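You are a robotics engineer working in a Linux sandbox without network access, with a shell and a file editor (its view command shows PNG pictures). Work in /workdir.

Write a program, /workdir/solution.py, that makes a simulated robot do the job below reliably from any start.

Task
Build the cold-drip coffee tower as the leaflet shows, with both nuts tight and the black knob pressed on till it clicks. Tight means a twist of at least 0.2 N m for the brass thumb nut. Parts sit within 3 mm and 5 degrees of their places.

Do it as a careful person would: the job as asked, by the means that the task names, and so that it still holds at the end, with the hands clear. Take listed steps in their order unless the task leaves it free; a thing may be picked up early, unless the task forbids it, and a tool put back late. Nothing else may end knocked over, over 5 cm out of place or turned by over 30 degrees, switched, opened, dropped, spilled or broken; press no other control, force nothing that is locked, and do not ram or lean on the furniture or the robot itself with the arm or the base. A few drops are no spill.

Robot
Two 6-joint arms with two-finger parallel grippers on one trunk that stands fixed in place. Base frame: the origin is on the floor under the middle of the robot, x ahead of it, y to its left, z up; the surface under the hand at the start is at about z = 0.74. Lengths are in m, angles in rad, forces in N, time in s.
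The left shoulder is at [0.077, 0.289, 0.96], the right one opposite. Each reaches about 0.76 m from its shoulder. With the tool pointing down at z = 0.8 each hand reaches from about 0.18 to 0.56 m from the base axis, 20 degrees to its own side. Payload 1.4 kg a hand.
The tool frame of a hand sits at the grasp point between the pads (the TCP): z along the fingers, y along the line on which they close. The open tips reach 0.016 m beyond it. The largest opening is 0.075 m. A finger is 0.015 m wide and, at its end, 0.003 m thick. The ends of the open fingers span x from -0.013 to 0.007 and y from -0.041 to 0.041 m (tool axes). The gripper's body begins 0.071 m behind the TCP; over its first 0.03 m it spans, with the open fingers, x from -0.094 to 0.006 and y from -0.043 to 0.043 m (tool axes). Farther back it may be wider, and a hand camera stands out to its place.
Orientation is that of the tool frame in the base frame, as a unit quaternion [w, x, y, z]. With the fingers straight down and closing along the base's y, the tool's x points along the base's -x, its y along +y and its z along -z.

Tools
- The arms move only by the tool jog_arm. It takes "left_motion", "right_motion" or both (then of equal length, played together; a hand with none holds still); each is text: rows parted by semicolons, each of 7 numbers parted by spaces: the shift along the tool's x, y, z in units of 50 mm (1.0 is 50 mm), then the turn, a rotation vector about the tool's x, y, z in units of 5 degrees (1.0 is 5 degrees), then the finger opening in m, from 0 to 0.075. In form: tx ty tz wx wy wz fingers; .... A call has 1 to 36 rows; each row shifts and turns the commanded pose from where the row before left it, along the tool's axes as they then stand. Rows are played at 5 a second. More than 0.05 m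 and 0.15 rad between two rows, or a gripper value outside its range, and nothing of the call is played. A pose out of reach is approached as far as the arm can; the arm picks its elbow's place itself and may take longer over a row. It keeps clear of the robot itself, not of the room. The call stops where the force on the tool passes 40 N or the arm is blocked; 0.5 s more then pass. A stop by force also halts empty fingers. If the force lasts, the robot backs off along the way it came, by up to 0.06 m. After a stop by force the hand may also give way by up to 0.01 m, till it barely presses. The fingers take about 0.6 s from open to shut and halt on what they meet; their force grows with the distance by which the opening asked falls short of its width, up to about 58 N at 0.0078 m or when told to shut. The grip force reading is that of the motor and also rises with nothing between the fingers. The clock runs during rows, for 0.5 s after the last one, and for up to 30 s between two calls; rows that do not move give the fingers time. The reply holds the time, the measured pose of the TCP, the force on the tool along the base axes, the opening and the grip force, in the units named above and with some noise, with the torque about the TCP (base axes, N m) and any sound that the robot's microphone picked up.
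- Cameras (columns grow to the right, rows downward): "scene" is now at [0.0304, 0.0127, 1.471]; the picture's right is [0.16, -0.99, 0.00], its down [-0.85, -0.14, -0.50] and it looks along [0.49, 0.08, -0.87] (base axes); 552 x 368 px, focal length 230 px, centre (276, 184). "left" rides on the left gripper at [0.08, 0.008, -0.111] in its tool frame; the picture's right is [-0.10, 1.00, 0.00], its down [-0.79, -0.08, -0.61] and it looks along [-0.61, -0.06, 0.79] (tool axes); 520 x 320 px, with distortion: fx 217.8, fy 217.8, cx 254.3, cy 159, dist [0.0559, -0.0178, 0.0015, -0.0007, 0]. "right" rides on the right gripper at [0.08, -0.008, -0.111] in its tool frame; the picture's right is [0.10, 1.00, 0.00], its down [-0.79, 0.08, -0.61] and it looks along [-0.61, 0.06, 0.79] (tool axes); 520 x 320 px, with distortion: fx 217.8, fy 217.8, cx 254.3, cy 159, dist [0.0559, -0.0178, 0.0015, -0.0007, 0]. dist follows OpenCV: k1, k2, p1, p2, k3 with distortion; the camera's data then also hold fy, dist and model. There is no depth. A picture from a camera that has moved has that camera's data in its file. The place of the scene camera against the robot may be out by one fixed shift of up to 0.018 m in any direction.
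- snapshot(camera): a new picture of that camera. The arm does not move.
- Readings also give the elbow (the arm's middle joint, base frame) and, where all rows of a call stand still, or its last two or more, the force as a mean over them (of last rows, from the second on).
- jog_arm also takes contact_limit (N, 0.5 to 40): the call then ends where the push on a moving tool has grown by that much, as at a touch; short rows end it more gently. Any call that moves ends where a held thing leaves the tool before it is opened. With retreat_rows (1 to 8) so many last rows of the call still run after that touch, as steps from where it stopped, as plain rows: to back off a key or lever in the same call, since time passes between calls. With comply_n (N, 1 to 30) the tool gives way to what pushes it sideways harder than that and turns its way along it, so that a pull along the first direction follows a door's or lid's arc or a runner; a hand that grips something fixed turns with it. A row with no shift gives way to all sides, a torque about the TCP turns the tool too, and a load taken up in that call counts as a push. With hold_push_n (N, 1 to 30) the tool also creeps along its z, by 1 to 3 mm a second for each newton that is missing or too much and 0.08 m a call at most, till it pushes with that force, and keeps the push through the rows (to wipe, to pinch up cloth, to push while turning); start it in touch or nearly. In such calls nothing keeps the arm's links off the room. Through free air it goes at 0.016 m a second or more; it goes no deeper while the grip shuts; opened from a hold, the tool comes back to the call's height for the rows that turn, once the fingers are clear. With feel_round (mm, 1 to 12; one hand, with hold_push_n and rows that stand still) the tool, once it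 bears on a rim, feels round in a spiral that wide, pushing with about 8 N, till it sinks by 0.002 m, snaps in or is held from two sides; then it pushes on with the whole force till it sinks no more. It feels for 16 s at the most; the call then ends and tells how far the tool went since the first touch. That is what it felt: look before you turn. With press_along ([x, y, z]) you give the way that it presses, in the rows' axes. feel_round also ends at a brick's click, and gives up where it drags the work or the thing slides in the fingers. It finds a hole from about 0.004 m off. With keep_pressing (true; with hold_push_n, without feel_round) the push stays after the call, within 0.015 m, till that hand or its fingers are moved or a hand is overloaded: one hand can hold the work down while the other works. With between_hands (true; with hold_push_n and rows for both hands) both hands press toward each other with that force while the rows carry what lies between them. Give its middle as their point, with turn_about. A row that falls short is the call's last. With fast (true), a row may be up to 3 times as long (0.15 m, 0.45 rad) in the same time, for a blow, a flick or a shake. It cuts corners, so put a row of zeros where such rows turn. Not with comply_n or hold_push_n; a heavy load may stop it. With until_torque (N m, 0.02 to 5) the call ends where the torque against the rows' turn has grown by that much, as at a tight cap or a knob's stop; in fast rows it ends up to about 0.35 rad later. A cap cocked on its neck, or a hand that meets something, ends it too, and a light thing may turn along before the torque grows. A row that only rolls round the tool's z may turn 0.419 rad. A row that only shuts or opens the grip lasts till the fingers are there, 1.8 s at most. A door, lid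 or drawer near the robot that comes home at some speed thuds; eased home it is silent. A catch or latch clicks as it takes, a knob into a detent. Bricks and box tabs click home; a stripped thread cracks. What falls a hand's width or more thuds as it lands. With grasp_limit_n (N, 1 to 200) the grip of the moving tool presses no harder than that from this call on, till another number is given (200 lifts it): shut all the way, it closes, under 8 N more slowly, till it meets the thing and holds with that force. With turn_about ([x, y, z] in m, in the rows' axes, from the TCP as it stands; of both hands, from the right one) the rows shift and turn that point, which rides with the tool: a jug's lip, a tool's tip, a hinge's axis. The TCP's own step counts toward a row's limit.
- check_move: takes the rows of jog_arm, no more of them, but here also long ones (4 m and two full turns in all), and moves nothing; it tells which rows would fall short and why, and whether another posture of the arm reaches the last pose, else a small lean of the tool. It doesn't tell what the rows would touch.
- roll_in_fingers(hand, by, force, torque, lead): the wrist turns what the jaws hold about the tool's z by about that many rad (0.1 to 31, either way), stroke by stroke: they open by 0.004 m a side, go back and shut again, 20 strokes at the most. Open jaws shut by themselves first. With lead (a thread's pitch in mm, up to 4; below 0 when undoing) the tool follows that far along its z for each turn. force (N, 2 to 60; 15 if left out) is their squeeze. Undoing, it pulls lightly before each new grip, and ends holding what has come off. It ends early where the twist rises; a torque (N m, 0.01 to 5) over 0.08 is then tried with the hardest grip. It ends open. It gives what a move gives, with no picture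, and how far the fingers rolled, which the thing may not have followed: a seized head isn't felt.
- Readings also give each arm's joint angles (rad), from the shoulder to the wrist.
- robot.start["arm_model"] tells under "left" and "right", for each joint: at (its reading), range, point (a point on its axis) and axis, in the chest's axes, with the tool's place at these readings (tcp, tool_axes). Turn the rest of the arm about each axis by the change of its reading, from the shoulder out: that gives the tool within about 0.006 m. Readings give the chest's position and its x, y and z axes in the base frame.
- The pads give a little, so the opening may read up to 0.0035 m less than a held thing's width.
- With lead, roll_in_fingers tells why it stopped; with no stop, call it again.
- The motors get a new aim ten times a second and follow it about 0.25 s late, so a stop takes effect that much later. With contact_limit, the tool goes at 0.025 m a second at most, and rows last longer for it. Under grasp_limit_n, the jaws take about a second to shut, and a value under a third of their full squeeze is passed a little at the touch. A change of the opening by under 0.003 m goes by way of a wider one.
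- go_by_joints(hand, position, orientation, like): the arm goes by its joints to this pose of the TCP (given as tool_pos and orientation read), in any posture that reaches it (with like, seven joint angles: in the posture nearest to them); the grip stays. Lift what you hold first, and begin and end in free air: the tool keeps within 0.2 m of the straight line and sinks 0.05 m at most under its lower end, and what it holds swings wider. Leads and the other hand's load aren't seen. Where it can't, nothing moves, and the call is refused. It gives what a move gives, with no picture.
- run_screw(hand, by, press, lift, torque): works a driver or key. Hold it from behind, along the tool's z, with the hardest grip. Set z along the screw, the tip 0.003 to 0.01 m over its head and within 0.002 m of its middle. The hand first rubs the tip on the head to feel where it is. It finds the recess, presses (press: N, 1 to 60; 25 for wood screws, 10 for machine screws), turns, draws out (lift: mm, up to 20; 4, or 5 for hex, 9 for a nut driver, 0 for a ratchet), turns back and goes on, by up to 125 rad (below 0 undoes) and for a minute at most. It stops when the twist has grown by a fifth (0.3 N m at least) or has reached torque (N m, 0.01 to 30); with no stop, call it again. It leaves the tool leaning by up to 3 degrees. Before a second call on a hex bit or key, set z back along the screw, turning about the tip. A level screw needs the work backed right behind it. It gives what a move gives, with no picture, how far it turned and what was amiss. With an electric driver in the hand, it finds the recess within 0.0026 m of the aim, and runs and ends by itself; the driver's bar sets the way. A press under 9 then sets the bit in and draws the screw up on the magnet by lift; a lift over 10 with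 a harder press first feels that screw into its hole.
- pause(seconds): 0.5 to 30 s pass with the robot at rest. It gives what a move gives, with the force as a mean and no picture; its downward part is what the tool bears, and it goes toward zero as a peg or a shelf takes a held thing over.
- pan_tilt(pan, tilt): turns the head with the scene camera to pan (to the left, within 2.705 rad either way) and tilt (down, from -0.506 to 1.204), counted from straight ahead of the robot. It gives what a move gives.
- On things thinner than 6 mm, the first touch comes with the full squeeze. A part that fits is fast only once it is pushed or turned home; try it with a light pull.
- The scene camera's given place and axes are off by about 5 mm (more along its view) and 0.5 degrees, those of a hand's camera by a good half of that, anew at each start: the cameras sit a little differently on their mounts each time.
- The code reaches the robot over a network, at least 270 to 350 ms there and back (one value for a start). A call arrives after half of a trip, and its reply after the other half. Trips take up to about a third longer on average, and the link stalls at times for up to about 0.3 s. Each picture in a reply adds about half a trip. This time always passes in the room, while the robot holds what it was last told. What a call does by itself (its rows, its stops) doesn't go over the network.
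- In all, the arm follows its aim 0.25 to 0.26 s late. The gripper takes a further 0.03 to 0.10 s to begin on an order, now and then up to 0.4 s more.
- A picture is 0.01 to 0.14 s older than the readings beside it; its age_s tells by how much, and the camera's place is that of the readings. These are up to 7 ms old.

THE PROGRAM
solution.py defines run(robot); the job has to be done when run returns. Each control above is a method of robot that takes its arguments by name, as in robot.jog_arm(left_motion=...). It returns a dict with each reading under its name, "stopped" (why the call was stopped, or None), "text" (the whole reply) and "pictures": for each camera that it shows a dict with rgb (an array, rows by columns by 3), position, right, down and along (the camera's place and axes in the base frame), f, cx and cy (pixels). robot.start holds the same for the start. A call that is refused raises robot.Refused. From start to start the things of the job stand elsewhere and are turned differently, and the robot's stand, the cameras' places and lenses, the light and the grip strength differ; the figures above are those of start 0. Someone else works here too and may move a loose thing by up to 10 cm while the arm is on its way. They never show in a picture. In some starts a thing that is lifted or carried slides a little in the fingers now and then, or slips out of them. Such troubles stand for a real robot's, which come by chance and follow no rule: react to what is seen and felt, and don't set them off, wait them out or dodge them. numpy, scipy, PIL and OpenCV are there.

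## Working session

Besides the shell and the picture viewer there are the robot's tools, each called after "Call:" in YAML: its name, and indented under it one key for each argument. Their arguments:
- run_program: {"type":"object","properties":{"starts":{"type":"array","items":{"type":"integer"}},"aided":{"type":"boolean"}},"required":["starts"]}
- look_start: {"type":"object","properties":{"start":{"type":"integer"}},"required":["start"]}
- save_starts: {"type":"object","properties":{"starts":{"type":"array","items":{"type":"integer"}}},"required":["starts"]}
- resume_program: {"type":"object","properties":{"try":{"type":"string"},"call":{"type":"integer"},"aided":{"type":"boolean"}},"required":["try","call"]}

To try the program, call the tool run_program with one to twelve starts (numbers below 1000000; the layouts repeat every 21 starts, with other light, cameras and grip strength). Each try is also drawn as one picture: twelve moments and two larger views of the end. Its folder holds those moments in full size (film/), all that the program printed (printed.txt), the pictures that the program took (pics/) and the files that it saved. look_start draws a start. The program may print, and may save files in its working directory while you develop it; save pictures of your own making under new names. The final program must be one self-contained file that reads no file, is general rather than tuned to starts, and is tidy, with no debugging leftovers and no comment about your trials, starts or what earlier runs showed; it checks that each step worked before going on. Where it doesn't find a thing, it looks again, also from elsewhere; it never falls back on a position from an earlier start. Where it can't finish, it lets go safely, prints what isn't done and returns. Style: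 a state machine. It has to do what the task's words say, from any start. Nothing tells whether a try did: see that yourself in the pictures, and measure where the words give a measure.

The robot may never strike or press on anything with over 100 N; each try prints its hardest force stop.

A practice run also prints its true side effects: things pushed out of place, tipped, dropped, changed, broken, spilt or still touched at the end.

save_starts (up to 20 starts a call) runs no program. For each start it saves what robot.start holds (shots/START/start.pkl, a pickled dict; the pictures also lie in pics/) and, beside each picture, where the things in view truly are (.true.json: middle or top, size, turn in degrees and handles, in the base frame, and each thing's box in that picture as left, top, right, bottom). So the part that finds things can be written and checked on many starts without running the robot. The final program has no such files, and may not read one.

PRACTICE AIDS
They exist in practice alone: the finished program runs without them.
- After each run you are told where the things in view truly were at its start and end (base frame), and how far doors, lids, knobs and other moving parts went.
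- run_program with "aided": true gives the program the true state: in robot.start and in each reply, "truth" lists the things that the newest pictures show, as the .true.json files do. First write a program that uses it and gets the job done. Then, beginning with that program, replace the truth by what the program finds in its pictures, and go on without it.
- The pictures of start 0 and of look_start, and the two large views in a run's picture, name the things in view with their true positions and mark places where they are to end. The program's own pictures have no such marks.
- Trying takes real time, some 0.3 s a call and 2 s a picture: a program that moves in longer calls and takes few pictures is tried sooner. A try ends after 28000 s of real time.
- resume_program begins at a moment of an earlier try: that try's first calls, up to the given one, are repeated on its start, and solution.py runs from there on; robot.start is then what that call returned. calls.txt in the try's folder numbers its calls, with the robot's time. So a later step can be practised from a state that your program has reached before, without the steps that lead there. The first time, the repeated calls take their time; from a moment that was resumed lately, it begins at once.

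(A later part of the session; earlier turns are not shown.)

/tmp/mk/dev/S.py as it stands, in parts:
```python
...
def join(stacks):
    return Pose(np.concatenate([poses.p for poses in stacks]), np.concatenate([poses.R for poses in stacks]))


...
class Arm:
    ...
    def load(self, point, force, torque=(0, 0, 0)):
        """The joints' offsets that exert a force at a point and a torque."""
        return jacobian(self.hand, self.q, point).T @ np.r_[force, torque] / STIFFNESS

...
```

```bash
cd /workdir; head -60 runs/031_start46/log.txt; echo ...; tail -75 runs/031_start46/log.txt
```

```text
7 9 find leaflet 0.49 0.47 0.27 [669.6  59.2 740. ] 0.00
7 9 find base 0.45 0.36 0.16 [445.8 104.2 740. ] 0.00
7 9 find rack 0.40 0.35 0.34 [ 550.9 -110.9  740. ] 0.00
7 9 find shelf 0.56 0.55 0.27 [552.5  37.2 740. ] 0.00
7 9 find shelf 0.57 0.41 0.33 [576.  212.5 740. ] 0.00
7 9 find flask 0.59 0.56 0.50 [349.5 263.6 740. ] 0.00
7 9 find amber 0.61 0.47 0.41 [414.7 357.6 740. ] 0.00
7 9 find cork 0.58 0.45 0.45 [295.4  54.9 740. ] 0.00
7 9 find lid 0.60 0.42 0.42 [ 268.7 -145.2  740. ] 0.00
7 9 find funnel 0.75 0.44 [290.  -44.8 740. ] 0.00
7 9 find dish 0.59 0.11 0.10 [537.4 347.8 740. ] 0.00
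7 9 find filter 0.51 0.32 0.23 [454.2 249.1 740. ] 0.00
7 9 find collar 0.56 0.54 [282.2 361.3 740. ] 0.00
7 9 find collar 0.53 [300.5 164.6 740. ] 0.00
7 9 find nut 0.58 0.53 [ 351.4 -120.9  740. ] 0.00
7 9 find nut 0.53 [461.3 -42.2 740. ] 0.00
7 9 find knob 0.56 0.13 0.00 [ 459.9 -129.7  740. ] 0.00
7 9 find carafe 0.59 0.52 0.47 [388.  -49.1 740. ] 0.00
15 29 PLAN cork mat left 15 0.15 2.82 -60 5 0
23 48 approach 0.71
24 52 grasp miss [ 0.6 -0.4 -0.7]
25 54 width 59.10 16.4
26 56 suit 6.74 0 4.69
30 68 carry 0.71 [ -0.6  -0.1 166.2] [ 3.4  0.  20.1] 1.23
30 68 suit 7.74 0 4.70
34 79 amiss amber 0.36
34 79 find amber 0.24 0.21 0.14 [412.8 357.6 740. ] 0.00
34 79 align 0.66 [-0.3  0.6  8.9] 1.19 [ 0.   9.8  0.  -9.1 -2.2  0. ] [0.3 0.2 0.3]
35 83 align 0.66 [ 0.7 -0.2  9.3] 0.99 [ 0.  10.5  0.  -5.  -0.9  0. ] [0.4 0.2 0.3]
36 84 align 0.66 [ 1.4 -0.4  9.3] 0.88 [ 0.  10.5  0.  -2.1 -1.3  0. ] [0.4 0.2 0.4]
37 86 enter [-1.5  1.1 -3. ] [-0.7 -0.2  1.5]
38 88 press [-0.3 -1.2 -4.5] [1.2 0.4 7. ]
39 90 release 61.00 61.00
45 97 CHECK cork mat 0.83 [-0.6  0.1  0.1] 0.65 0.72
45 97 PLAN carafe left 60 0.55 1.79 -48 5 0
50 122 REPLY ['heard: thud']
54 126 approach 0.67
55 130 grasp miss [-0.3 -2.3  0.1]
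56 132 grasp miss [-0.7 -1.1  0.6]
57 134 width 56.90 16.0
58 137 suit 1.78 0 5.20
62 148 carry 0.65 [-10.8   0.4  19.9] [36.9  0.1 28.2] 1.21
62 148 suit 2.27 0.50 5.18
66 154 amiss base 0.49
66 154 find base 0.11 0.11 0.11 [481.8  71.  740. ] 0.00
66 154 align 0.66 [-1.7  0.9  2.8] 0.29 [  0.   15.3   0.  -22.2   1.9   0. ] [0.3 0.2 0.2]
67 158 align 0.66 [ 2.2 -1.2  5.4] 0.82 [ 0.  12.4  0.   1.5 -2.5  0. ] [0.4 0.3 0.4]
68 160 enter [-0.9  1.5 -3.4] [-0.2  0.9  0.5]
69 162 press [-3.8  1.5 -3.1] [ 1.5 -0.8 -1.8]
71 162 centre [-2.7  3.  -2.4]
72 166 centre [1.2 0.7 2.6]
73 167 centre [0.6 0.2 3.4]
74 169 release 62.00 62.20
78 176 CHECK carafe 0.64 [-0.3  1.3 -9.7] 0.58 0.66
78 176 PLAN funnel lid left 15 0.12 1.75 -66 5 0
86 198 approach 0.92
87 201 grasp miss [ 0.6  0.7 -2.4]
88 203 grasp miss [ 2.3 -1.7  3.9]
89 204 grasp miss [ 0.8 -0.1  0.4]
90 207 width 57.10 16.4
...
467 1077 suit 0.93 1 -31.16
470 1080 align 0.66 [-0.   0.7 22.4] 0.39 [ 0.  14.5  0.  -0.5 -3.1  0. ] [0.2 0.2 0.2]
471 1083 align 0.66 [-0.3 -0.1 22.1] 0.45 [ 0.  13.5  0.   0.5  1.1  0. ] [0.3 0.3 0.3]
472 1085 enter [ 0.2 -0.2 -0.9] [-0.4  1.   1.5]
473 1087 press [-1.4 -0.  -8.4] [ 2.  -1.   2.1]
476 1088 thread [-0.6  0.6  8.1] 66.00
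480 1096 LOOK 0 0.63 [-0.1  0.1  8.2] [442.6 103.3] 94.62
481 1105 stroke True 6.00 -65.82 25.00
483 1120 stroke True 3.00 -65.75 25.00
485 1136 stroke True 4.00 -66.22 25.10
488 1142 LOOK 3 0.58 [-0.1  0.1  6.8] [441.  102.3] 93.38
489 1152 stroke True 2.00 -66.26 25.30
491 1167 stroke True 3.00 -66.11 25.10
493 1182 stroke True 7.00 -66.07 24.00
496 1189 LOOK 6 0.57 [-0.1  0.1  5.5] [439.7 101.8] 92.43
497 1199 stroke True 6.00 -66.34 24.00
499 1214 stroke True 2.00 -65.97 23.50
501 1230 stroke True 2.00 -66.59 23.80
504 1236 LOOK 9 0.61 [-0.2  0.1  4.2] [437.6 100.7] 90.79
505 1246 stroke True 4.00 -66.47 23.80
507 1262 stroke True 4.00 -66.51 23.60
509 1277 stroke True 4.00 -66.78 23.70
512 1284 LOOK 12 0.55 [-0.2  0.1  2.8] [434.3  99.4] 88.62
513 1294 stroke True 8.00 -66.88 23.70
515 1310 stroke True 6.00 -67.24 23.90
518 1332 stroke True 7.00 -67.59 23.20
521 1339 amiss base 0.30
521 1339 MOVED base [-10.1  -4.3   0. ] 0.75
521 1339 LOOK 15 0.52 [-0.1  0.1  1.3] [425.8  94.7] 83.53
522 1344 SETBACK wind the left hand has lost its hold 
528 1354 revisit 0.67 [-0.5  0.2  1.4] 0.19
533 1364 LOOK 0 0.52 [-0.4  0.1  1.5] [426.2  95. ] 83.85
535 1379 stroke True 5.00 -65.81 25.40
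538 1386 LOOK 1 0.52 [-0.4  0.1  1.1] [425.6  95. ] 83.42
539 1396 SETBACK wind the left hand has lost its hold 
545 1406 revisit 0.67 [-0.3  0.1  0.7] 0.07
550 1416 LOOK 0 0.53 [-0.3  0.1  0.8] [424.7  94. ] 83.90
551 1428 SETBACK wind the left hand has lost its hold 
557 1438 revisit 0.63 [-0.5 -0.   0.7] 0.46
562 1448 LOOK 0 0.55 [-0.5 -0.   0.8] [424.4  93.6] 84.08
563 1460 SETBACK wind the left hand has lost its hold 
569 1469 revisit 0.60 [-0.6  0.2  0.9] 0.10
574 1479 LOOK 0 0.56 [-0.7  0.2  0.8] [423.8  93.3] 84.47
575 1492 SETBACK wind the left hand has lost its hold 
581 1501 revisit 0.66 [-0.7 -0.2  0.6] 0.48
586 1511 LOOK 0 0.57 [-0.7 -0.2  0.7] [423.4  93.2] 84.79
587 1525 SETBACK wind the left hand has lost its hold 
593 1535 revisit 0.64 [-0.7 -0.   0.8] 0.04
598 1545 LOOK 0 0.55 [-0.7 -0.1  0.8] [422.9  93. ] 85.20
599 1557 SETBACK wind the left hand has lost its hold 
605 1567 revisit 0.62 [-0.9 -0.   0.9] 0.32
610 1577 LOOK 0 0.57 [-0.9 -0.2  0.8] [422.3  92.3] 85.55
611 1582 stroke False -2.00 51.56 24.00
616 1588 LOOK 1 0.51 [-0.8 -0.1  0.8] [422.3  92.2] 85.53
618 1592 TW 0.10 28.46 [ 9.  7. 22.] [ 2.5 -3.7  3.9] [ -1.8  -3.5   5.3  -7.1  -7.  -10.9] [ -1.8  -8.2  16.  -20.3  -8.2 -17.9] 24.50
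619 1593 TW 0.00 28.06 [20. 13. 25.] [ 2.  -3.2  2.8] [ -1.9  -3.4   5.1  -6.8  -7.1 -10.8] [-1.9 -4.2  6.7 -8.2 -6.  -7. ] 24.50
620 1594 TW 0.06 27.30 [ 16. -10.  28.] [ 0.1 -3.   4.2] [ -1.9  -3.4   5.1  -6.8  -7.1 -10.7] [ -1.6  -6.6  12.2 -16.1  -7.8 -14. ] 24.50
621 1596 TW 0.00 26.93 [14.  5. 12.] [ 1.4 -1.9  2.7] [ -1.9  -3.3   5.   -6.6  -7.2 -10.7] [-1.2 -2.8  4.  -5.1 -4.3 -6.9] 24.50
622 1597 TW 0.24 25.93 [11. -9. 27.] [ 0.1 -3.3  3.3] [ -1.9  -3.3   4.9  -6.5  -7.3 -10.6] [ -3.4  -4.9   7.6 -10.1 -14.1 -17.1] 24.70
623 1598 TW 0.03 25.30 [16.  4. 23.] [ 1.4 -2.3  4.2] [ -2.   -3.1   4.7  -6.3  -7.4 -10.5] [ -2.   -6.    9.9 -12.5  -6.8 -12. ] 24.70
624 1599 TW 0.00 24.95 [17.  7. 17.] [ 0.9 -2.3  3.4] [ -2.   -3.1   4.6  -6.1  -7.4 -10.5] [-0.5 -2.6  4.8 -6.4 -2.6 -7.1] 24.70
625 1600 TW 0.22 23.77 [18. -3. 28.] [ 2.1 -2.6  2.5] [ -2.   -3.    4.6  -6.1  -7.5 -10.4] [ -4.2  -7.   10.9 -14.1 -16.7 -19.8] 24.70
626 1602 TW 0.00 23.04 [27.  2. 26.] [ 0.8 -2.8  4.1] [ -2.1  -2.9   4.4  -5.8  -7.6 -10.3] [ -2.7  -6.6  11.4 -14.7  -8.5 -14.1] 24.70
627 1603 TW 0.00 22.61 [22.  2. 24.] [ 2.1 -2.7  3.2] [ -2.1  -2.8   4.3  -5.6  -7.6 -10.3] [ -0.5  -3.9   7.4 -10.2  -3.7  -7.8] 24.70
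628 1604 TW 0.09 21.99 [31. -6. 36.] [ 1.2 -3.7  4.1] [ -2.1  -2.8   4.2  -5.5  -7.7 -10.2] [ -1.5  -5.4   9.7 -12.5  -7.3 -10.9] 24.70
629 1605 TW 0.00 21.52 [22. 12. 21.] [ 2.1 -3.   4. ] [ -2.1  -2.7   4.1  -5.4  -7.7 -10.2] [-1.9 -2.2  3.2 -4.6 -6.5 -8.2] 24.70
630 1607 TW 0.26 20.41 [ 4.  1. 34.] [ 1.2 -3.8  3.2] [ -2.1  -2.7   4.   -5.3  -7.8 -10.1] [ -3.8  -4.1   6.3  -8.5 -16.1 -17.9] 24.70
631 1608 TW 0.15 19.78 [21.  5. 31.] [ 0.4 -3.2  3.2] [ -2.2  -2.6   3.8  -5.1  -7.9 -10. ] [ -2.   -5.6  10.3 -13.3  -6.9 -12. ] 24.70
632 1609 TW 0.04 19.03 [22.  3. 30.] [ 1.7 -2.7  3.8] [ -2.2  -2.5   3.7  -4.9  -7.9 -10. ] [ -2.7  -6.   10.6 -13.9  -9.2 -14. ] 24.70
633 1610 TW 0.00 18.29 [27.  2. 28.] [ 1.1 -2.9  3.2] [-2.2 -2.4  3.6 -4.8 -8.  -9.9] [ -3.3  -6.1  10.7 -13.8 -11.4 -12.2] 24.60
636 1612 LOOK 1 0.53 [-0.9 -0.2  0.7] [422.1  92. ] 85.34
639 1617 LOOK 1 0.57 [-0.8 -0.3  0.8] [422.  92.] 85.40
640 1632 SETBACK wind the left hand has lost its hold 
647 1645 FINAL ('carafe', array([-0.3,  1.4])) ('funnel lid', array([5. , 8.2])) ('amber cylinder', array([-0.7,  0.2])) ('filter disc', array([1.5, 0.9])) ('drip dish', array([-1. , -0.5]))
647 1645 END real 1762 cpu 154
```

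View /workdir/runs/031_start46/film.png

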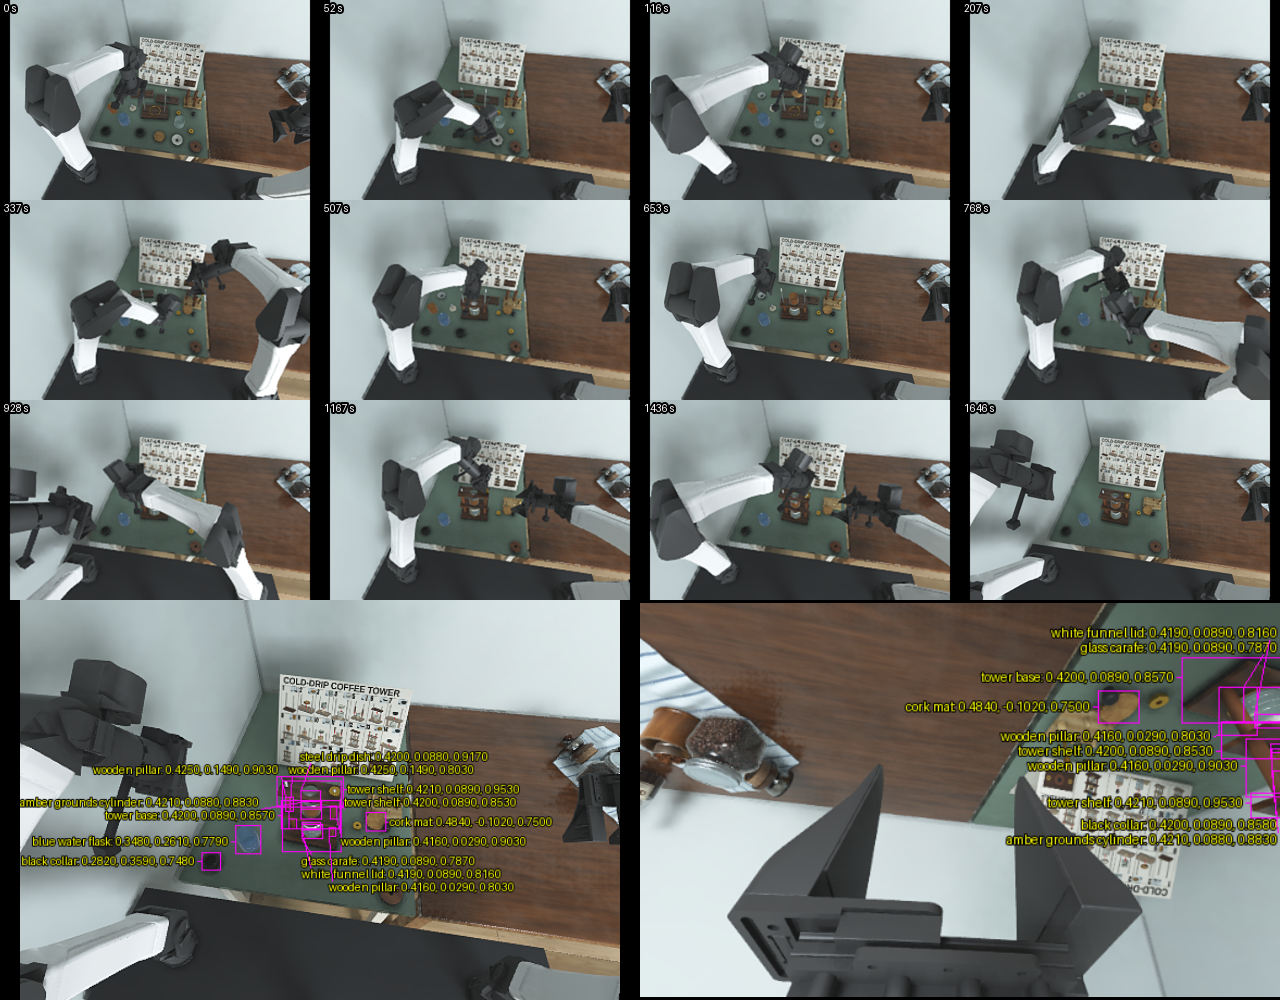

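```bash
cd /workdir; sed -n 28,56p runs/031_start46/calls.txt | cut -c1-200; ls runs/031_start46/pics | head -40; cat dev/show.py; cd dev; python3 show.py 031_start46 38-54 raw
```

```text
28 68.3 s jog_arm
29 68.6 s snapshot
30 69.1 s snapshot
31 77.0 s jog_arm
32 79.0 s jog_arm
33 79.3 s snapshot
34 79.8 s snapshot
35 82.7 s jog_arm
36 84.4 s jog_arm
37 86.4 s jog_arm
38 88.2 s jog_arm
39 90.0 s jog_arm
40 92.9 s jog_arm
41 94.6 s jog_arm
42 95.8 s jog_arm
43 97.0 s jog_arm
44 97.3 s snapshot
45 97.7 s snapshot
46 106.8 s jog_arm
47 115.6 s jog_arm
48 119.8 s jog_arm
49 120.8 s go_by_joints
50 122.2 s jog_arm
51 122.5 s snapshot
52 123.0 s snapshot
53 126.2 s jog_arm
54 126.5 s snapshot
55 130.4 s jog_arm
56 132.0 s jog_arm
000_left.json
000_left.png
000_right.json
000_right.png
000_scene.json
000_scene.png
006_scene.json
006_scene.png
007_left.json
007_left.png
008_right.json
008_right.png
012_left.json
012_left.png
013_right.json
013_right.png
017_left.json
017_left.png
018_right.json
018_right.png
025_left.json
025_left.png
026_scene.json
026_scene.png
028_left.json
028_left.png
037_right.json
037_right.png
038_left.json
038_left.png
042_right.json
042_right.png
043_left.json
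043_left.png
056_right.json
056_right.png
057_left.json
057_left.png
066_left.json
066_left.png
"""show.py RUN [k] n1 n2 ... : overlays of the pictures taken at those calls"""
import sys,glob,pickle,cv2,numpy as np
d=sorted(glob.glob('/workdir/runs/%s*'%sys.argv[1]))[-1];args=sys.argv[2:];raw='raw' in args;crop=[a[2:] for a in args if a.startswith('c=')];args=[a for a in args if a[0].isdigit()]
F=sorted(glob.glob(d+'/see/*.pkl'));num=lambda f:int(f.split('/')[-1][:4]);fs=[]
for a in args:
    lo,hi=(a.split('-')*2)[:2] if '-' not in a else a.split('-');fs+=[f for f in F if int(lo)<=num(f)<=int(hi)]
ims=[]
for f in fs:
    cam,png,dots=pickle.load(open(f,'rb'));im=cv2.imdecode(png,1)[:,:,::-1];H,W=im.shape[:2];sg=1 if cam=='scene' else -1
    if crop:
        P=[p for (k,_),(p,fit) in dots.items() if k==crop[0]]
        if not P: continue
        p=max(P,key=len);c=(p.min(0)+p.max(0))/2;h=max(np.ptp(p,axis=0).max()/2*1.25+8,30);size=(400,400);s=200/h
    else: k=1.5 if len(fs)<=4 else 1;size=(int(520*k),int(320*k));s=k;c=np.array([W,H])/2-.5
    M=np.array([[sg*s,0,size[0]/2-sg*s*c[0]],[0,sg*s,size[1]/2-sg*s*c[1]]])
    im=cv2.warpAffine(im,M,size,flags=cv2.INTER_CUBIC);im=(255*(im/255.)**.75).astype(np.uint8)
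    if not raw:
        for (k,_),(p,fit) in dots.items():
            for x,y in p@M[:,:2].T+M[:,2]: cv2.circle(im,(int(round(x)),int(round(y))),1 if s>2.5 else 0,(0,0,255) if fit>=.4 else (255,0,255),-1)
    cv2.putText(im,'%d %s'%(num(f),cam),(4,16),0,.55,(0,255,255),2);ims.append(im)
cols=min(len(ims),4 if crop else 2 if len(fs)<=4 else 3)
while len(ims)%cols: ims.append(ims[0]*0)
cv2.imwrite('/workdir/tmp/a.png',np.vstack([np.hstack(ims[i:i+cols]) for i in range(0,len(ims),cols)]))
```

View /workdir/tmp/a.png

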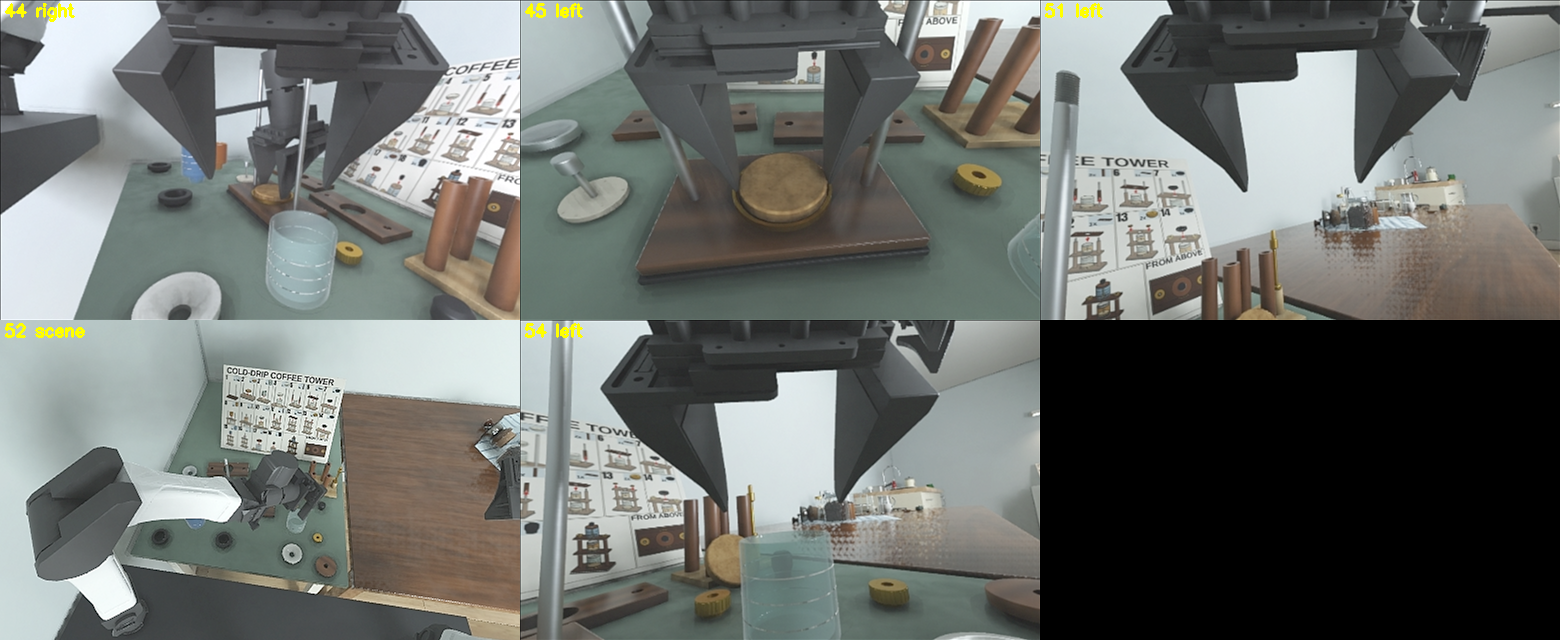

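```bash
cd /workdir; cat src/c_parts.py; cat dev/harness.py; cat dev/st.py
```

```text
# ---------------------------------------------------------------- the parts and the robot's own body

ROD_X, ROD_TOP, THREAD_END = 60, 234, 217
PEGS = [(-24, -24), (24, -24), (-24, 24), (24, 24)]
SOCKET, SOCKET_TOP, RACK_TOP = (60.7, 0), 38, 8
IN_SOCKET = Pose(np.array([*SOCKET, SOCKET_TOP - 25]) * MM)


def rod(x):
    """The polished shaft, whose highlights pass for edges, and the dull thread."""
    return [Turned([(0, 18, -1), (4, 18, 0), (4, THREAD_END, 0), (0, THREAD_END, -1)], (x, 0), trust=0.2),
            Turned([(0, THREAD_END, -1), (4, THREAD_END, 1), (4, 232, 0), (2.5, ROD_TOP, 0), (0, ROD_TOP, -1)], (x, 0),
                   trust=2)]


SHAPES = {
    "base": [slab(158.5, 92.5, 7, 17.7, fitted="top"), slab(160, 92.5, 7, 16, fitted="foot"),
             slab(163, 95, 1.5, 5, fitted="foot"), Turned([(34.5, 18, 1), (34.5, 23, 1), (31, 23, 1), (31, 18, 1)]),
             *rod(-ROD_X), *rod(ROD_X)],
    "cork": [Turned([(0, 0, -1), (29.8, 0, 0), (29.8, 9.2, 1), (0, 10, -1)])],
    "carafe": [Turned([(0, 0, -1), (29, 1, 1), (29, 57.5, 1), (26.5, 57.5, 0), (26.5, 4, -1), (0, 4, -1)])],
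    "funnel": [Turned([(8, 0, -1), (24, 0, -1), (24, 6, -1), (28.7, 6, 1), (29, 14.5, 1), (25, 15, -1), (7.7, 3.3, 1),
                       (8, 0, -1)])],
    "pillar": [Turned([(4.6, 0, -1), (8.8, 0, 1), (8.8, 89.5, 1), (4.6, 89.8, 1), (4.6, 0, -1)])],
    "shelf": [slab(152, 58.4, 0, 9.8, holes=[(0, 19.2), (-ROD_X, 4.5), (ROD_X, 4.5)]), bore(19.2, 0, 9.8),
              bore(4.5, 0, 9.8, (-ROD_X, 0)), bore(4.5, 0, 9.8, (ROD_X, 0))],
    "collar": [Turned([(16, 0, -1), (18.5, 0, -1), (18.5, 7.8, -1), (24.8, 7.8, 1), (24.8, 15.7, 1), (16.6, 16, 1),
                       (16, 0, -1)])],
    "amber": [Turned([(0, 0, -1), (12, 0, 1), (12, 16, -1), (26, 17.5, 1), (26, 65.5, 1), (23.7, 65.5, 0),
                      (23.7, 20, -1), (0, 20, -1)])],
    "filter": [Turned([(0, 0, -1), (21.4, 0, 0), (21.4, 5, 1), (3, 5, -1), (3, 31, -1), (5.8, 31, 0), (6, 42.5, 1),
                       (0, 43, -1)])],
    "dish": [Turned([(8, 0, -1), (21, 0, -1), (21, 5.3, -1), (25.7, 5.3, 1), (26, 13.5, 1), (22, 14, -1), (8.7, 2.7, 1),
                     (8, 0, -1)])],
    "flask": [Turned([(0, 0, -1), (12, 0, 1), (12, 16, -1), (29, 17, 1), (29, 77.5, 1), (26.8, 77.5, 0),
                      (26.8, 20, -1), (0, 20, -1)])],
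    "lid": [Turned([(6, 0, -1), (24, 0, -1), (24, 5.2, -1), (29, 5.2, 0), (29, 11.8, 1), (6.2, 12.1, 1), (6, 0, -1)])],
    "nut": [Turned([(4, 0, -1), (8.2, 0, 1), (8.2, 3.3, -1), (12.8, 3.3, 1), (12.9, 12.3, 1), (3.9, 12.5, 1), (4, 0, -1)])],
    "knob": [Turned([(0, 0, -1), (8.4, 0, 1), (9.5, 6.3, 0), (11.7, 13.2, 0), (11.6, 22.8, 0), (8.6, 26.8, 0),
                     (4, 27.8, 0), (0, 28, -1)])],
    "needle": [Turned([(0, 0, -1), (2.5, 0, -1), (2.5, 25, -1), (7, 25, 0), (7, 29.5, 1), (3, 29.5, 0), (3, 79.5, 0),
                       (5.6, 79.5, 0), (5.6, 91, 1), (3.2, 91, 0), (3.2, 103, 0), (1.8, 105, 0), (0, 105, -1)])],
    "rack": [slab(114.5, 84.5, 1, 7.5, (16.2, 0)),
             Turned([(0, RACK_TOP, -1), (8.5, RACK_TOP, 0), (8.5, SOCKET_TOP, 0), (0, SOCKET_TOP, -1)], SOCKET)],
    "leaflet": [Block([(x, y, z) for x in (-210.5, 210.5) for y, z in ((3, 0), (0, 4), (148, 260), (152, 0))],
                      [(1, 5), (1, 2), (5, 6), (2, 6)])],
}


def finger_section(z, far, near, thickness):
    return [(x, y, z) for x in (far, near) for y in (0, thickness)]


def mirrored(corners, side):
    return np.array(corners, float) * [1, side, 1]


FINGER_SECTIONS = [finger_section(16, -4, 7.5, 3), finger_section(0, -18, 8, 4.5), finger_section(-16, -28, 8.3, 7.5),
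                   finger_section(-40, -48, 8.4, 18.5), finger_section(-51, -86, 8.5, 24.5),
                   finger_section(-67, -88, 8.5, 25.5)]
SLIDERS = {"slider": [(x, y, z) for x in (-2, 10) for y in (-35, 23) for z in (-66, -76)],
           "plain": [(x, y, z) for x in (-98, -86) for y in (-35, 23) for z in (-66, -76)]}
FINGER_WIRES = {
    "plain": [(-39.2, 0, -32.7), (-18.2, 0, -1.4), (-13.2, 0, 4.6), (-6.7, 0, 12.1), (8.5, 21.7, -53.3),
              (8.4, 7.3, -18.8), (8.1, 5.0, -9.6), (8.0, 2.5, 5.5), (7.1, 22.0, -64.7), (-4.4, 19.1, -66.7)],
    "slider": [(-33.7, 0, -27.6), (-17.8, 0, 0.4), (-14.0, 0, 4.9), (-7.5, 0, 12.4), (8.3, 22.5, -53.9),
               (8.4, 7.7, -19.0), (8.1, 5.5, -9.8), (8.0, 2.8, 5.2), (6.6, 23.0, -55.5), (6.0, 23.5, -67.4),
               (9.7, -28.9, -66.4), (9.9, -12.9, -66.6), (8.3, -34.7, -75.3), (5.1, -35.0, -71.1)],
}
PALM = Block([(x, y, z) for x in (-94, 7) for y in (-43, 43) for z in (-71, -101)])
MOTOR = Limb(np.array([-0.044, 0, -0.11]), np.array([-0.044, 0, -0.18]), 0.033)
PLATE = Block([(x, y, z) for x in (-110, 155) for y in (-425, 425) for z in (780, 850)])
TRUNK = [PLATE, Limb(np.array([-0.01, 0, 0.85]), np.array([-0.01, 0, 1.4]), 0.04),
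         *[Limb(shoulder(hand) - 0.1 * UP, shoulder(hand), 0.055) for hand in SIDE]]


def finger_pieces(side, kind):
    blocks = [a + b for a, b in zip(FINGER_SECTIONS, FINGER_SECTIONS[1:])] + [SLIDERS[kind]]
    return [Block(mirrored(corners, side)) for corners in blocks] + [Wires(mirrored(FINGER_WIRES[kind], side))]


def hand_pieces(hand):
    lens = np.array([0.08, 0.008 * SIDE[hand], -0.111])
    back = lens + [0.007, 0, -0.009]
    return [PALM, MOTOR, Limb(back - [0, 0.001, 0], back + [0, 0.001, 0], 0.021),
            Limb(back, np.array([0, 0, -0.12]), 0.01)]


def arm_limbs(hand, q):
    """Capsules (a, b, radius) around the upper arm, the forearm and the wrist with its motors."""
    _, points, axes = chain(hand, q)
    base, elbow, wrist, neck = (points[..., i, :] for i in (1, 2, 3, 4))
    across, outward = axes[..., 3, :], SIDE[hand] * axes[..., 4, :]
    knee = elbow + 0.05 * np.cross(unit(wrist - elbow), across)
    motor = neck + 0.062 * outward
    return [(base, elbow, 0.055), (elbow, knee, 0.055), (knee, wrist + 0.1 * (knee - wrist), 0.046),
            (wrist - 0.02 * across, wrist + 0.02 * across, 0.036), (wrist, neck, 0.036),
            (motor, motor + 0.3 * (wrist - neck), 0.042), (wrist, motor, 0.036)]


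import pickle, time, traceback, os, sys
np.set_printoptions(precision=1, suppress=True, linewidth=200)
class Tap:
    def __init__(s, robot):
        s.t0 = time.time()
        s.r, s.start, s.Refused, s.calls, s.time, s.rec = robot, robot.start, robot.Refused, 0, 0, [('start', {}, robot.start)]
    def __getattr__(s, name):
        f = getattr(s.r, name)
        def g(**kw):
            if s.time > 3900 or time.time() - s.t0 > 4800: raise SystemExit('dev guard')
            r = f(**kw); s.calls += 1; s.time = r.get('time', s.time)
            s.rec.append((name, kw, {k: v for k, v in r.items() if k != 'pictures'}))
            if 'text' in r and name != 'snapshot':
                odd = [l for l in r['text'].split('\n') if not l.startswith(('left_', 'right_', 'time', 'chest', 'head', 'left joints', 'right joints'))]
                odd = [l for l in odd if not l.startswith(('stops so far', 'stopped in'))]
                if odd: note('REPLY', odd)
            return r
        return g
TAP = None
def note(*words):
    f = lambda w: '%.2f' % w if isinstance(w, (float, np.floating)) else str(w)
    with open('drive.txt' if words[0] == 'DRIVE' else 'log.txt', 'a') as out: out.write('%d %.0f ' % (TAP.calls, TAP.time) + ' '.join(map(f, words)) + '\n')
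_see = World.see
def see(w, v, only=None):
    res = _see(w, v, only)
    if only: return res
    dots = {}
    for b, s in res.items(): dots[(b.kind, b.slot)] = (v.project(w.pose(b).outward(s.X)).astype(np.float32), s.fit)
    os.makedirs('see', exist_ok=True)
    pickle.dump((v.camera, cv2.imencode('.png', v.rgb)[1], dots), open('see/%04d_%s.pkl' % (v.number, v.camera), 'wb'))
    return res
World.see = see
_view = World.view
def view(w, camera, picture):
    v = _view(w, camera, picture); v.number = TAP.calls; v.picture = picture; return v
World.view = view
def dump(b, state):
    e = b.eyes; keep = b.robot, e.views, e.seen; b.robot = e.robot = None; e.views, e.seen = [], {}
    for a in b.arms.values(): a.robot = None; a.reply = {k: v for k, v in a.reply.items() if k not in ('pictures', 'truth')}
    os.makedirs('state', exist_ok=True)
    import io
    class P(pickle.Pickler):
        def persistent_id(s, o):
            if isinstance(o, type) and o.__name__ in globals() and globals()[o.__name__] is o and o.__module__ == __name__: return ('c', o.__name__)
            if isinstance(o, list) and o and hasattr(o[0], 'solid'):
                for k, v in SHAPES.items():
                    if v is o: return ('s', k)
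            if isinstance(o, Grip): return ('g', next(k for k, v in GRIPS.items() if v is o)) if o in GRIPS.values() else None
    P(open('state/%04d_%s.pkl' % (TAP.calls, state), 'wb')).dump(b)
    b.robot, e.views, e.seen = keep; e.robot = b.robot
    for a in b.arms.values(): a.robot = b.robot
def load(path, robot):
    class U(pickle.Unpickler):
        def persistent_load(s, i): return {'c': globals(), 's': SHAPES, 'g': GRIPS}[i[0]][i[1]]
    b = U(open(path, 'rb')).load(); b.robot = b.eyes.robot = robot
    for a in b.arms.values(): a.robot = robot
    for a in b.world.arms.values():
        f = Joints('left' if a is b.world.arms['left'] else 'right')
        for x, y in zip(a.fingers + [a.palm], f.fingers + [f.palm]): x.pieces = y.pieces
    for job, new in zip(b.jobs, leaflet_jobs()): job.__dict__.update({**new.__dict__, **{k: v for k, v in job.__dict__.items() if k not in ('place', 'entry', 'grip', 'host')}})
    return b
def begin(robot):
    global TAP
    TAP = Tap(robot)
    if RESUME:
        import glob
        path = sorted(glob.glob('/workdir/runs/%s/state/%04d_%s.pkl' % RESUME))[0]; TAP.calls = RESUME[1]
        b = load(path, TAP); return b, getattr(b, path[:-4].split('/')[-1][5:])
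    b = Builder(TAP); return b, b.survey
def run(robot):
    b, state = begin(robot); t = time.time()
    try:
        state = PREPARE(b) or state
        while state:
            if state.__name__ != 'wind' or b.strokes % 6 == 0: dump(b, state.__name__)
            if UNTIL(b, state.__name__): break
            state = b.step(state) if hasattr(b, 'step') else state()
    except (Exception, SystemExit):
        dump(b, 'failed'); note(traceback.format_exc()); print(traceback.format_exc().split('\n')[-2][:200])
    finally:
        note('END real %.0f cpu %.0f' % (time.time() - t, time.process_time())); pickle.dump(TAP.rec[1:], open('rec.pkl', 'wb'))
RESUME = None
UNTIL = lambda b, state: False
PREPARE = lambda b: None
"""offline loading of state dumps"""
import S,pickle,glob,time
from S import *
np.set_printoptions(precision=2,suppress=True,linewidth=200)
def load(run,call,state='*'):
    path=sorted(glob.glob('/workdir/runs/%s*/state/%04d_%s.pkl'%(run,call,state)))[0]
    class U(pickle.Unpickler):
        def persistent_load(s,i): return {'c':vars(S),'s':SHAPES,'g':GRIPS}[i[0]][i[1]]
    b=U(open(path,'rb')).load()
    return b
```

```bash
cd /workdir; cat > tmp/rc.py <<'E'
import sys,pickle,glob,numpy as np
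d=sorted(glob.glob('/workdir/runs/%s*'%sys.argv[1]))[-1];lo,hi=map(int,sys.argv[2].split('-'));R=pickle.load(open(d+'/rec.pkl','rb'))
for i in range(lo,hi+1):
    n,kw,r=R[i-1]
    if n=='snapshot': print(i,'snap',kw['camera']);continue
    h='left' if 'left_motion' in kw or kw.get('hand')=='left' else 'right'
    rows=kw.get(h+'_motion','').split(';')
    print(i,'%.1f'%r['time'],n,h,len(rows),'open->',rows[-1].split()[-1] if rows[0] else '',{k:v for k,v in kw.items() if 'motion' not in k and n=='jog_arm'},r[h+'_tool_pos'],'w',r[h+'_opening'],'g',r[h+'_grasp_force'],'F',r[h+'_wrist_force'],'T',r[h+'_torque'],r['stopped'] or '',''.join(r['text'].partition('heard:')[1:]))
E
python3 tmp/rc.py 031_start46 24-50; cd dev; python3 show.py 031_start46 34-45 c=cork; sed -n 1,110p ../src/i_plan.py
```

```text
24 51.7 jog_arm left 9 open-> 0.075000 {} [0.2881, 0.051, 0.7626] w 0.0751 g 0.1 F [1.0, 0.2, -0.4] T [0.01, 0.06, 0.0]  
25 53.9 jog_arm left 2 open-> 0.000000 {'grasp_limit_n': 20} [0.2888, 0.0514, 0.7624] w 0.0591 g 16.4 F [0.3, 1.1, -0.4] T [0.03, 0.01, -0.03]  
26 56.4 jog_arm left 8 open-> 0.000000 {} [0.2893, 0.0502, 0.788] w 0.0587 g 16.7 F [-0.3, 0.5, -0.8] T [-0.02, -0.02, -0.01]  
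27 63.1 jog_arm left 26 open-> 0.000000 {} [0.4434, 0.0999, 0.9458] w 0.0587 g 16.3 F [2.3, -0.2, 0.3] T [0.02, 0.01, -0.02]  
28 68.3 jog_arm right 21 open-> 0.075000 {} [0.3328, -0.0713, 0.8634] w 0.075 g 0.0 F [0.2, 0.0, 0.1] T [-0.01, 0.06, 0.0]  
29 snap right
30 snap left
31 77.0 jog_arm left 28 open-> 0.000000 {} [0.4444, 0.0989, 0.8001] w 0.0587 g 16.0 F [-0.9, -0.4, -1.1] T [0.03, 0.02, 0.02]  
32 79.0 jog_arm left 6 open-> 0.000000 {} [0.4425, 0.0991, 0.7881] w 0.0587 g 16.6 F [-0.6, 0.6, -0.7] T [0.02, 0.03, 0.0]  
33 snap right
34 snap left
35 82.7 jog_arm left 4 open-> 0.000000 {} [0.4433, 0.0985, 0.7883] w 0.0587 g 16.4 F [-0.5, 0.1, 0.1] T [0.04, -0.02, -0.01]  
36 84.4 jog_arm left 4 open-> 0.000000 {} [0.444, 0.0982, 0.7883] w 0.0587 g 15.8 F [0.4, -0.1, 0.6] T [0.02, -0.05, -0.02]  
37 86.4 jog_arm left 6 open-> 0.000000 {} [0.4413, 0.0995, 0.781] w 0.0587 g 16.3 F [-0.7, -0.2, 1.5] T [0.03, 0.02, 0.0]  
38 88.2 jog_arm left 5 open-> 0.000000 {} [0.4423, 0.0971, 0.7795] w 0.059 g 16.0 F [1.2, 0.4, 7.0] T [0.26, 0.05, -0.01]  
39 90.0 jog_arm left 2 open-> 0.061000 {} [0.4429, 0.0972, 0.7804] w 0.061 g 0.1 F [-1.2, 0.9, 0.8] T [-0.24, -0.33, 0.02]  
40 92.9 jog_arm left 8 open-> 0.061000 {} [0.4382, 0.0991, 0.7822] w 0.061 g 0.0 F [1.7, 0.0, -6.0] T [-0.09, -0.05, 0.05]  
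41 94.6 jog_arm left 2 open-> 0.020000 {} [0.438, 0.0992, 0.7819] w 0.0588 g 16.4 F [0.0, -0.1, -0.1] T [-0.04, 0.0, -0.01]  
42 95.8 jog_arm left 2 open-> 0.020000 {} [0.438, 0.0989, 0.7821] w 0.0588 g 16.1 F [0.3, -0.3, -0.8] T [-0.01, -0.01, 0.02]  
43 97.0 jog_arm left 2 open-> 0.020000 {} [0.438, 0.0989, 0.7822] w 0.0588 g 15.6 F [-0.6, 0.8, 0.1] T [-0.02, -0.01, -0.01]  
44 snap right
45 snap left
46 106.8 jog_arm right 21 open-> 0.075000 {} [0.3023, -0.4207, 1.0744] w 0.075 g 0.1 F [1.8, -0.9, -0.3] T [-0.01, 0.0, -0.02]  
47 115.6 jog_arm left 36 open-> 0.020000 {} [0.4144, 0.0804, 0.9986] w 0.0588 g 16.1 F [1.5, -0.4, 1.2] T [0.04, 0.01, 0.04]  
48 119.8 jog_arm left 17 open-> 0.020000 {} [0.3838, -0.0536, 0.9257] w 0.0588 g 15.9 F [0.6, -0.1, -0.1] T [0.01, 0.0, -0.02]  
49 120.8 go_by_joints left 1 open->  {} [0.3837, -0.0536, 0.9255] w 0.0588 g 17.0 F [-0.2, -0.1, 0.6] T [-0.01, -0.01, -0.03]  
50 122.2 jog_arm left 2 open-> 0.074000 {} [0.3845, -0.0526, 0.9257] w 0.0737 g 0.1 F [0.5, -0.5, -0.9] T [0.03, -0.02, -0.02]  heard: thud


# ---------------------------------------------------------------- what goes where, and how it is held

class Grip:
    """How a kind of part is held, in mm: its width there, and the height of the fingertips or of the pads' middle.

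    The fingertips may land on the tower while the part is still short of its seat by drop.
    """

    def __init__(self, width, tips=None, pads=None, pitches=(-10, 45), force=20, lift=25, drop=0, inside=False):
        self.width, self.tips, self.pads, self.force = width * MM, tips, pads, force
        self.pitches = np.arange(pitches[0], pitches[1] + 1, 5) * DEG
        self.lift, self.drop, self.inside = lift * MM, drop * MM, inside
        self.opening = 0.004 if inside else min(self.width + 0.016, OPEN)
        self.release = self.width if inside else self.width + 0.001
        self.shut = self.width + 0.02 if inside else 0

    def tool(self, pitch):
        """The tool's pose in the part's frame."""
        R = aim(0, pitch)
        if self.pads:
            return Pose(MM * (self.pads * UP - R @ [0, 0, 5]), R)
        across = 1.75 + 3.5 * np.sin(pitch)
        sunk = max((7.5 - across) * np.sin(pitch), (-4 - across) * np.sin(pitch))
        return Pose(MM * ((self.tips + sunk) * UP - R @ [across, 0, 16]), R)


GRIPS = {
    "cork": Grip(59.6, tips=3.5, drop=1.5, pitches=(-20, 60)), "carafe": Grip(58, pads=44, pitches=(0, 60)),
    "funnel": Grip(57.6, tips=5.5, drop=0.5, pitches=(-20, 60)),
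    "pillar": Grip(17.6, pads=77, pitches=(20, 80), force=30, lift=55), "shelf": Grip(30, tips=1.5, inside=True),
    "collar": Grip(49.6, tips=7, drop=1), "amber": Grip(52, pads=52, pitches=(0, 70)), "filter": Grip(12, tips=33),
    "dish": Grip(51.6, tips=5, drop=0.5, pitches=(-10, 50)), "nut": Grip(26, tips=3.5, pitches=(15, 50)),
    "flask": Grip(58, pads=63, pitches=(0, 70)), "needle": Grip(11.2, pads=86, pitches=(25, 80), lift=40),
    "lid": Grip(58, tips=4.5, drop=1), "knob": Grip(23.3, pads=20, pitches=(15, 60), force=40),
}
ANY_PITCH = np.arange(-45, 101, 5) * DEG
YAWS = np.arange(-180, 180, 6) * DEG
HOVER = 0.016
FAIR = 4
GRAZE = 0.001
NUT_SPAN = 0.048


class Job:
    """One part's place in the base's frame, in mm.

    The part is above the tower from clear above that place on, goes into a narrow mouth at entry above it,
    and has some play in the part that hosts it. A job with a spot only sets a part aside there.
    """

    def __init__(self, name, kind, x=0, z=0, entry=0, host=None, play=0, clear=0, spot=None):
        self.name, self.kind, self.host, self.spot = name, kind, host, spot
        self.place, self.entry, self.play, self.grip = np.array([x, 0, z]) * MM, entry * MM, play * MM, GRIPS[kind]
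        self.clear = max(clear, entry) * MM
        self.body, self.plan, self.done, self.doubtful, self.visits = None, None, False, False, 0
        self.fast = bool(spot) or kind not in ("nut", "knob")
        self.on_rods = not spot and kind in ("pillar", "shelf", "nut")


def leaflet_jobs():
    def on_rods(name, kind, z):
        return [Job(f"{name} {n}", kind, x, z, ROD_TOP - z) for n, x in ((1, -ROD_X), (2, ROD_X))]

    return [Job("cork mat", "cork", 0, 18, 5), Job("carafe", "carafe", 0, 28, play=5),
            Job("funnel lid", "funnel", 0, 79.5, 6, "carafe", 1.5), *on_rods("lower pillar", "pillar", 18),
            Job("lower shelf", "shelf", 0, 108, 126), Job("lower collar", "collar", 0, 110, 8, "lower shelf"),
            Job("amber cylinder", "amber", 0, 110, 16, "lower collar", 1),
            Job("filter disc", "filter", 0, 130, 45.5, "amber cylinder", 1),
            Job("drip dish", "dish", 0, 170, 5.5, "amber cylinder", 1), *on_rods("upper pillar", "pillar", 118),
            Job("upper shelf", "shelf", 0, 208, 26), *on_rods("nut", "nut", 218),
            Job("upper collar", "collar", 0, 210, 8, "upper shelf"),
            Job("water flask", "flask", 0, 210, 16, "upper collar", 1),
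            Job("needle", "needle", 0, 205, 25, "water flask", clear=82.5), Job("wooden lid", "lid", 0, 282, 28, "needle"),
            Job("knob", "knob", 0, 296, 14, "needle")]


def height_of(body, pose=Pose()):
    return max(top_of(piece, pose) for piece in body.pieces if piece.solid)


def half_width(piece):
    return piece.radius if isinstance(piece, Turned) else piece.bound


def radius_of(body):
    return max(map(half_width, body.pieces))


def lowest_tip(tool):
    return tool.outward(np.array(FINGER_SECTIONS[0]) * MM)[:, 2].min()


def clearing_height(body, pose, tool):
    """How far the tool rises from its hold until the fingertips are well above the part."""
    return height_of(body, pose) - lowest_tip(tool) + 0.012


def stance(pose):
    """A part's frame without any turn about its own axis; upright unless the part lies on its side."""
    return Pose(pose.p, rot(unit(np.cross(UP, pose.R[:, 2])) * pose.tilt * lying(pose)))


class Take:
    """A hand and its hold on a part, with the cost of taking the part so at each heading of the tool."""

    def __init__(self, body, hand, pitch, hold, yaws, costs):
        self.body, self.hand, self.pitch, self.hold, self.yaws, self.costs = body, hand, pitch, hold, yaws, costs
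```

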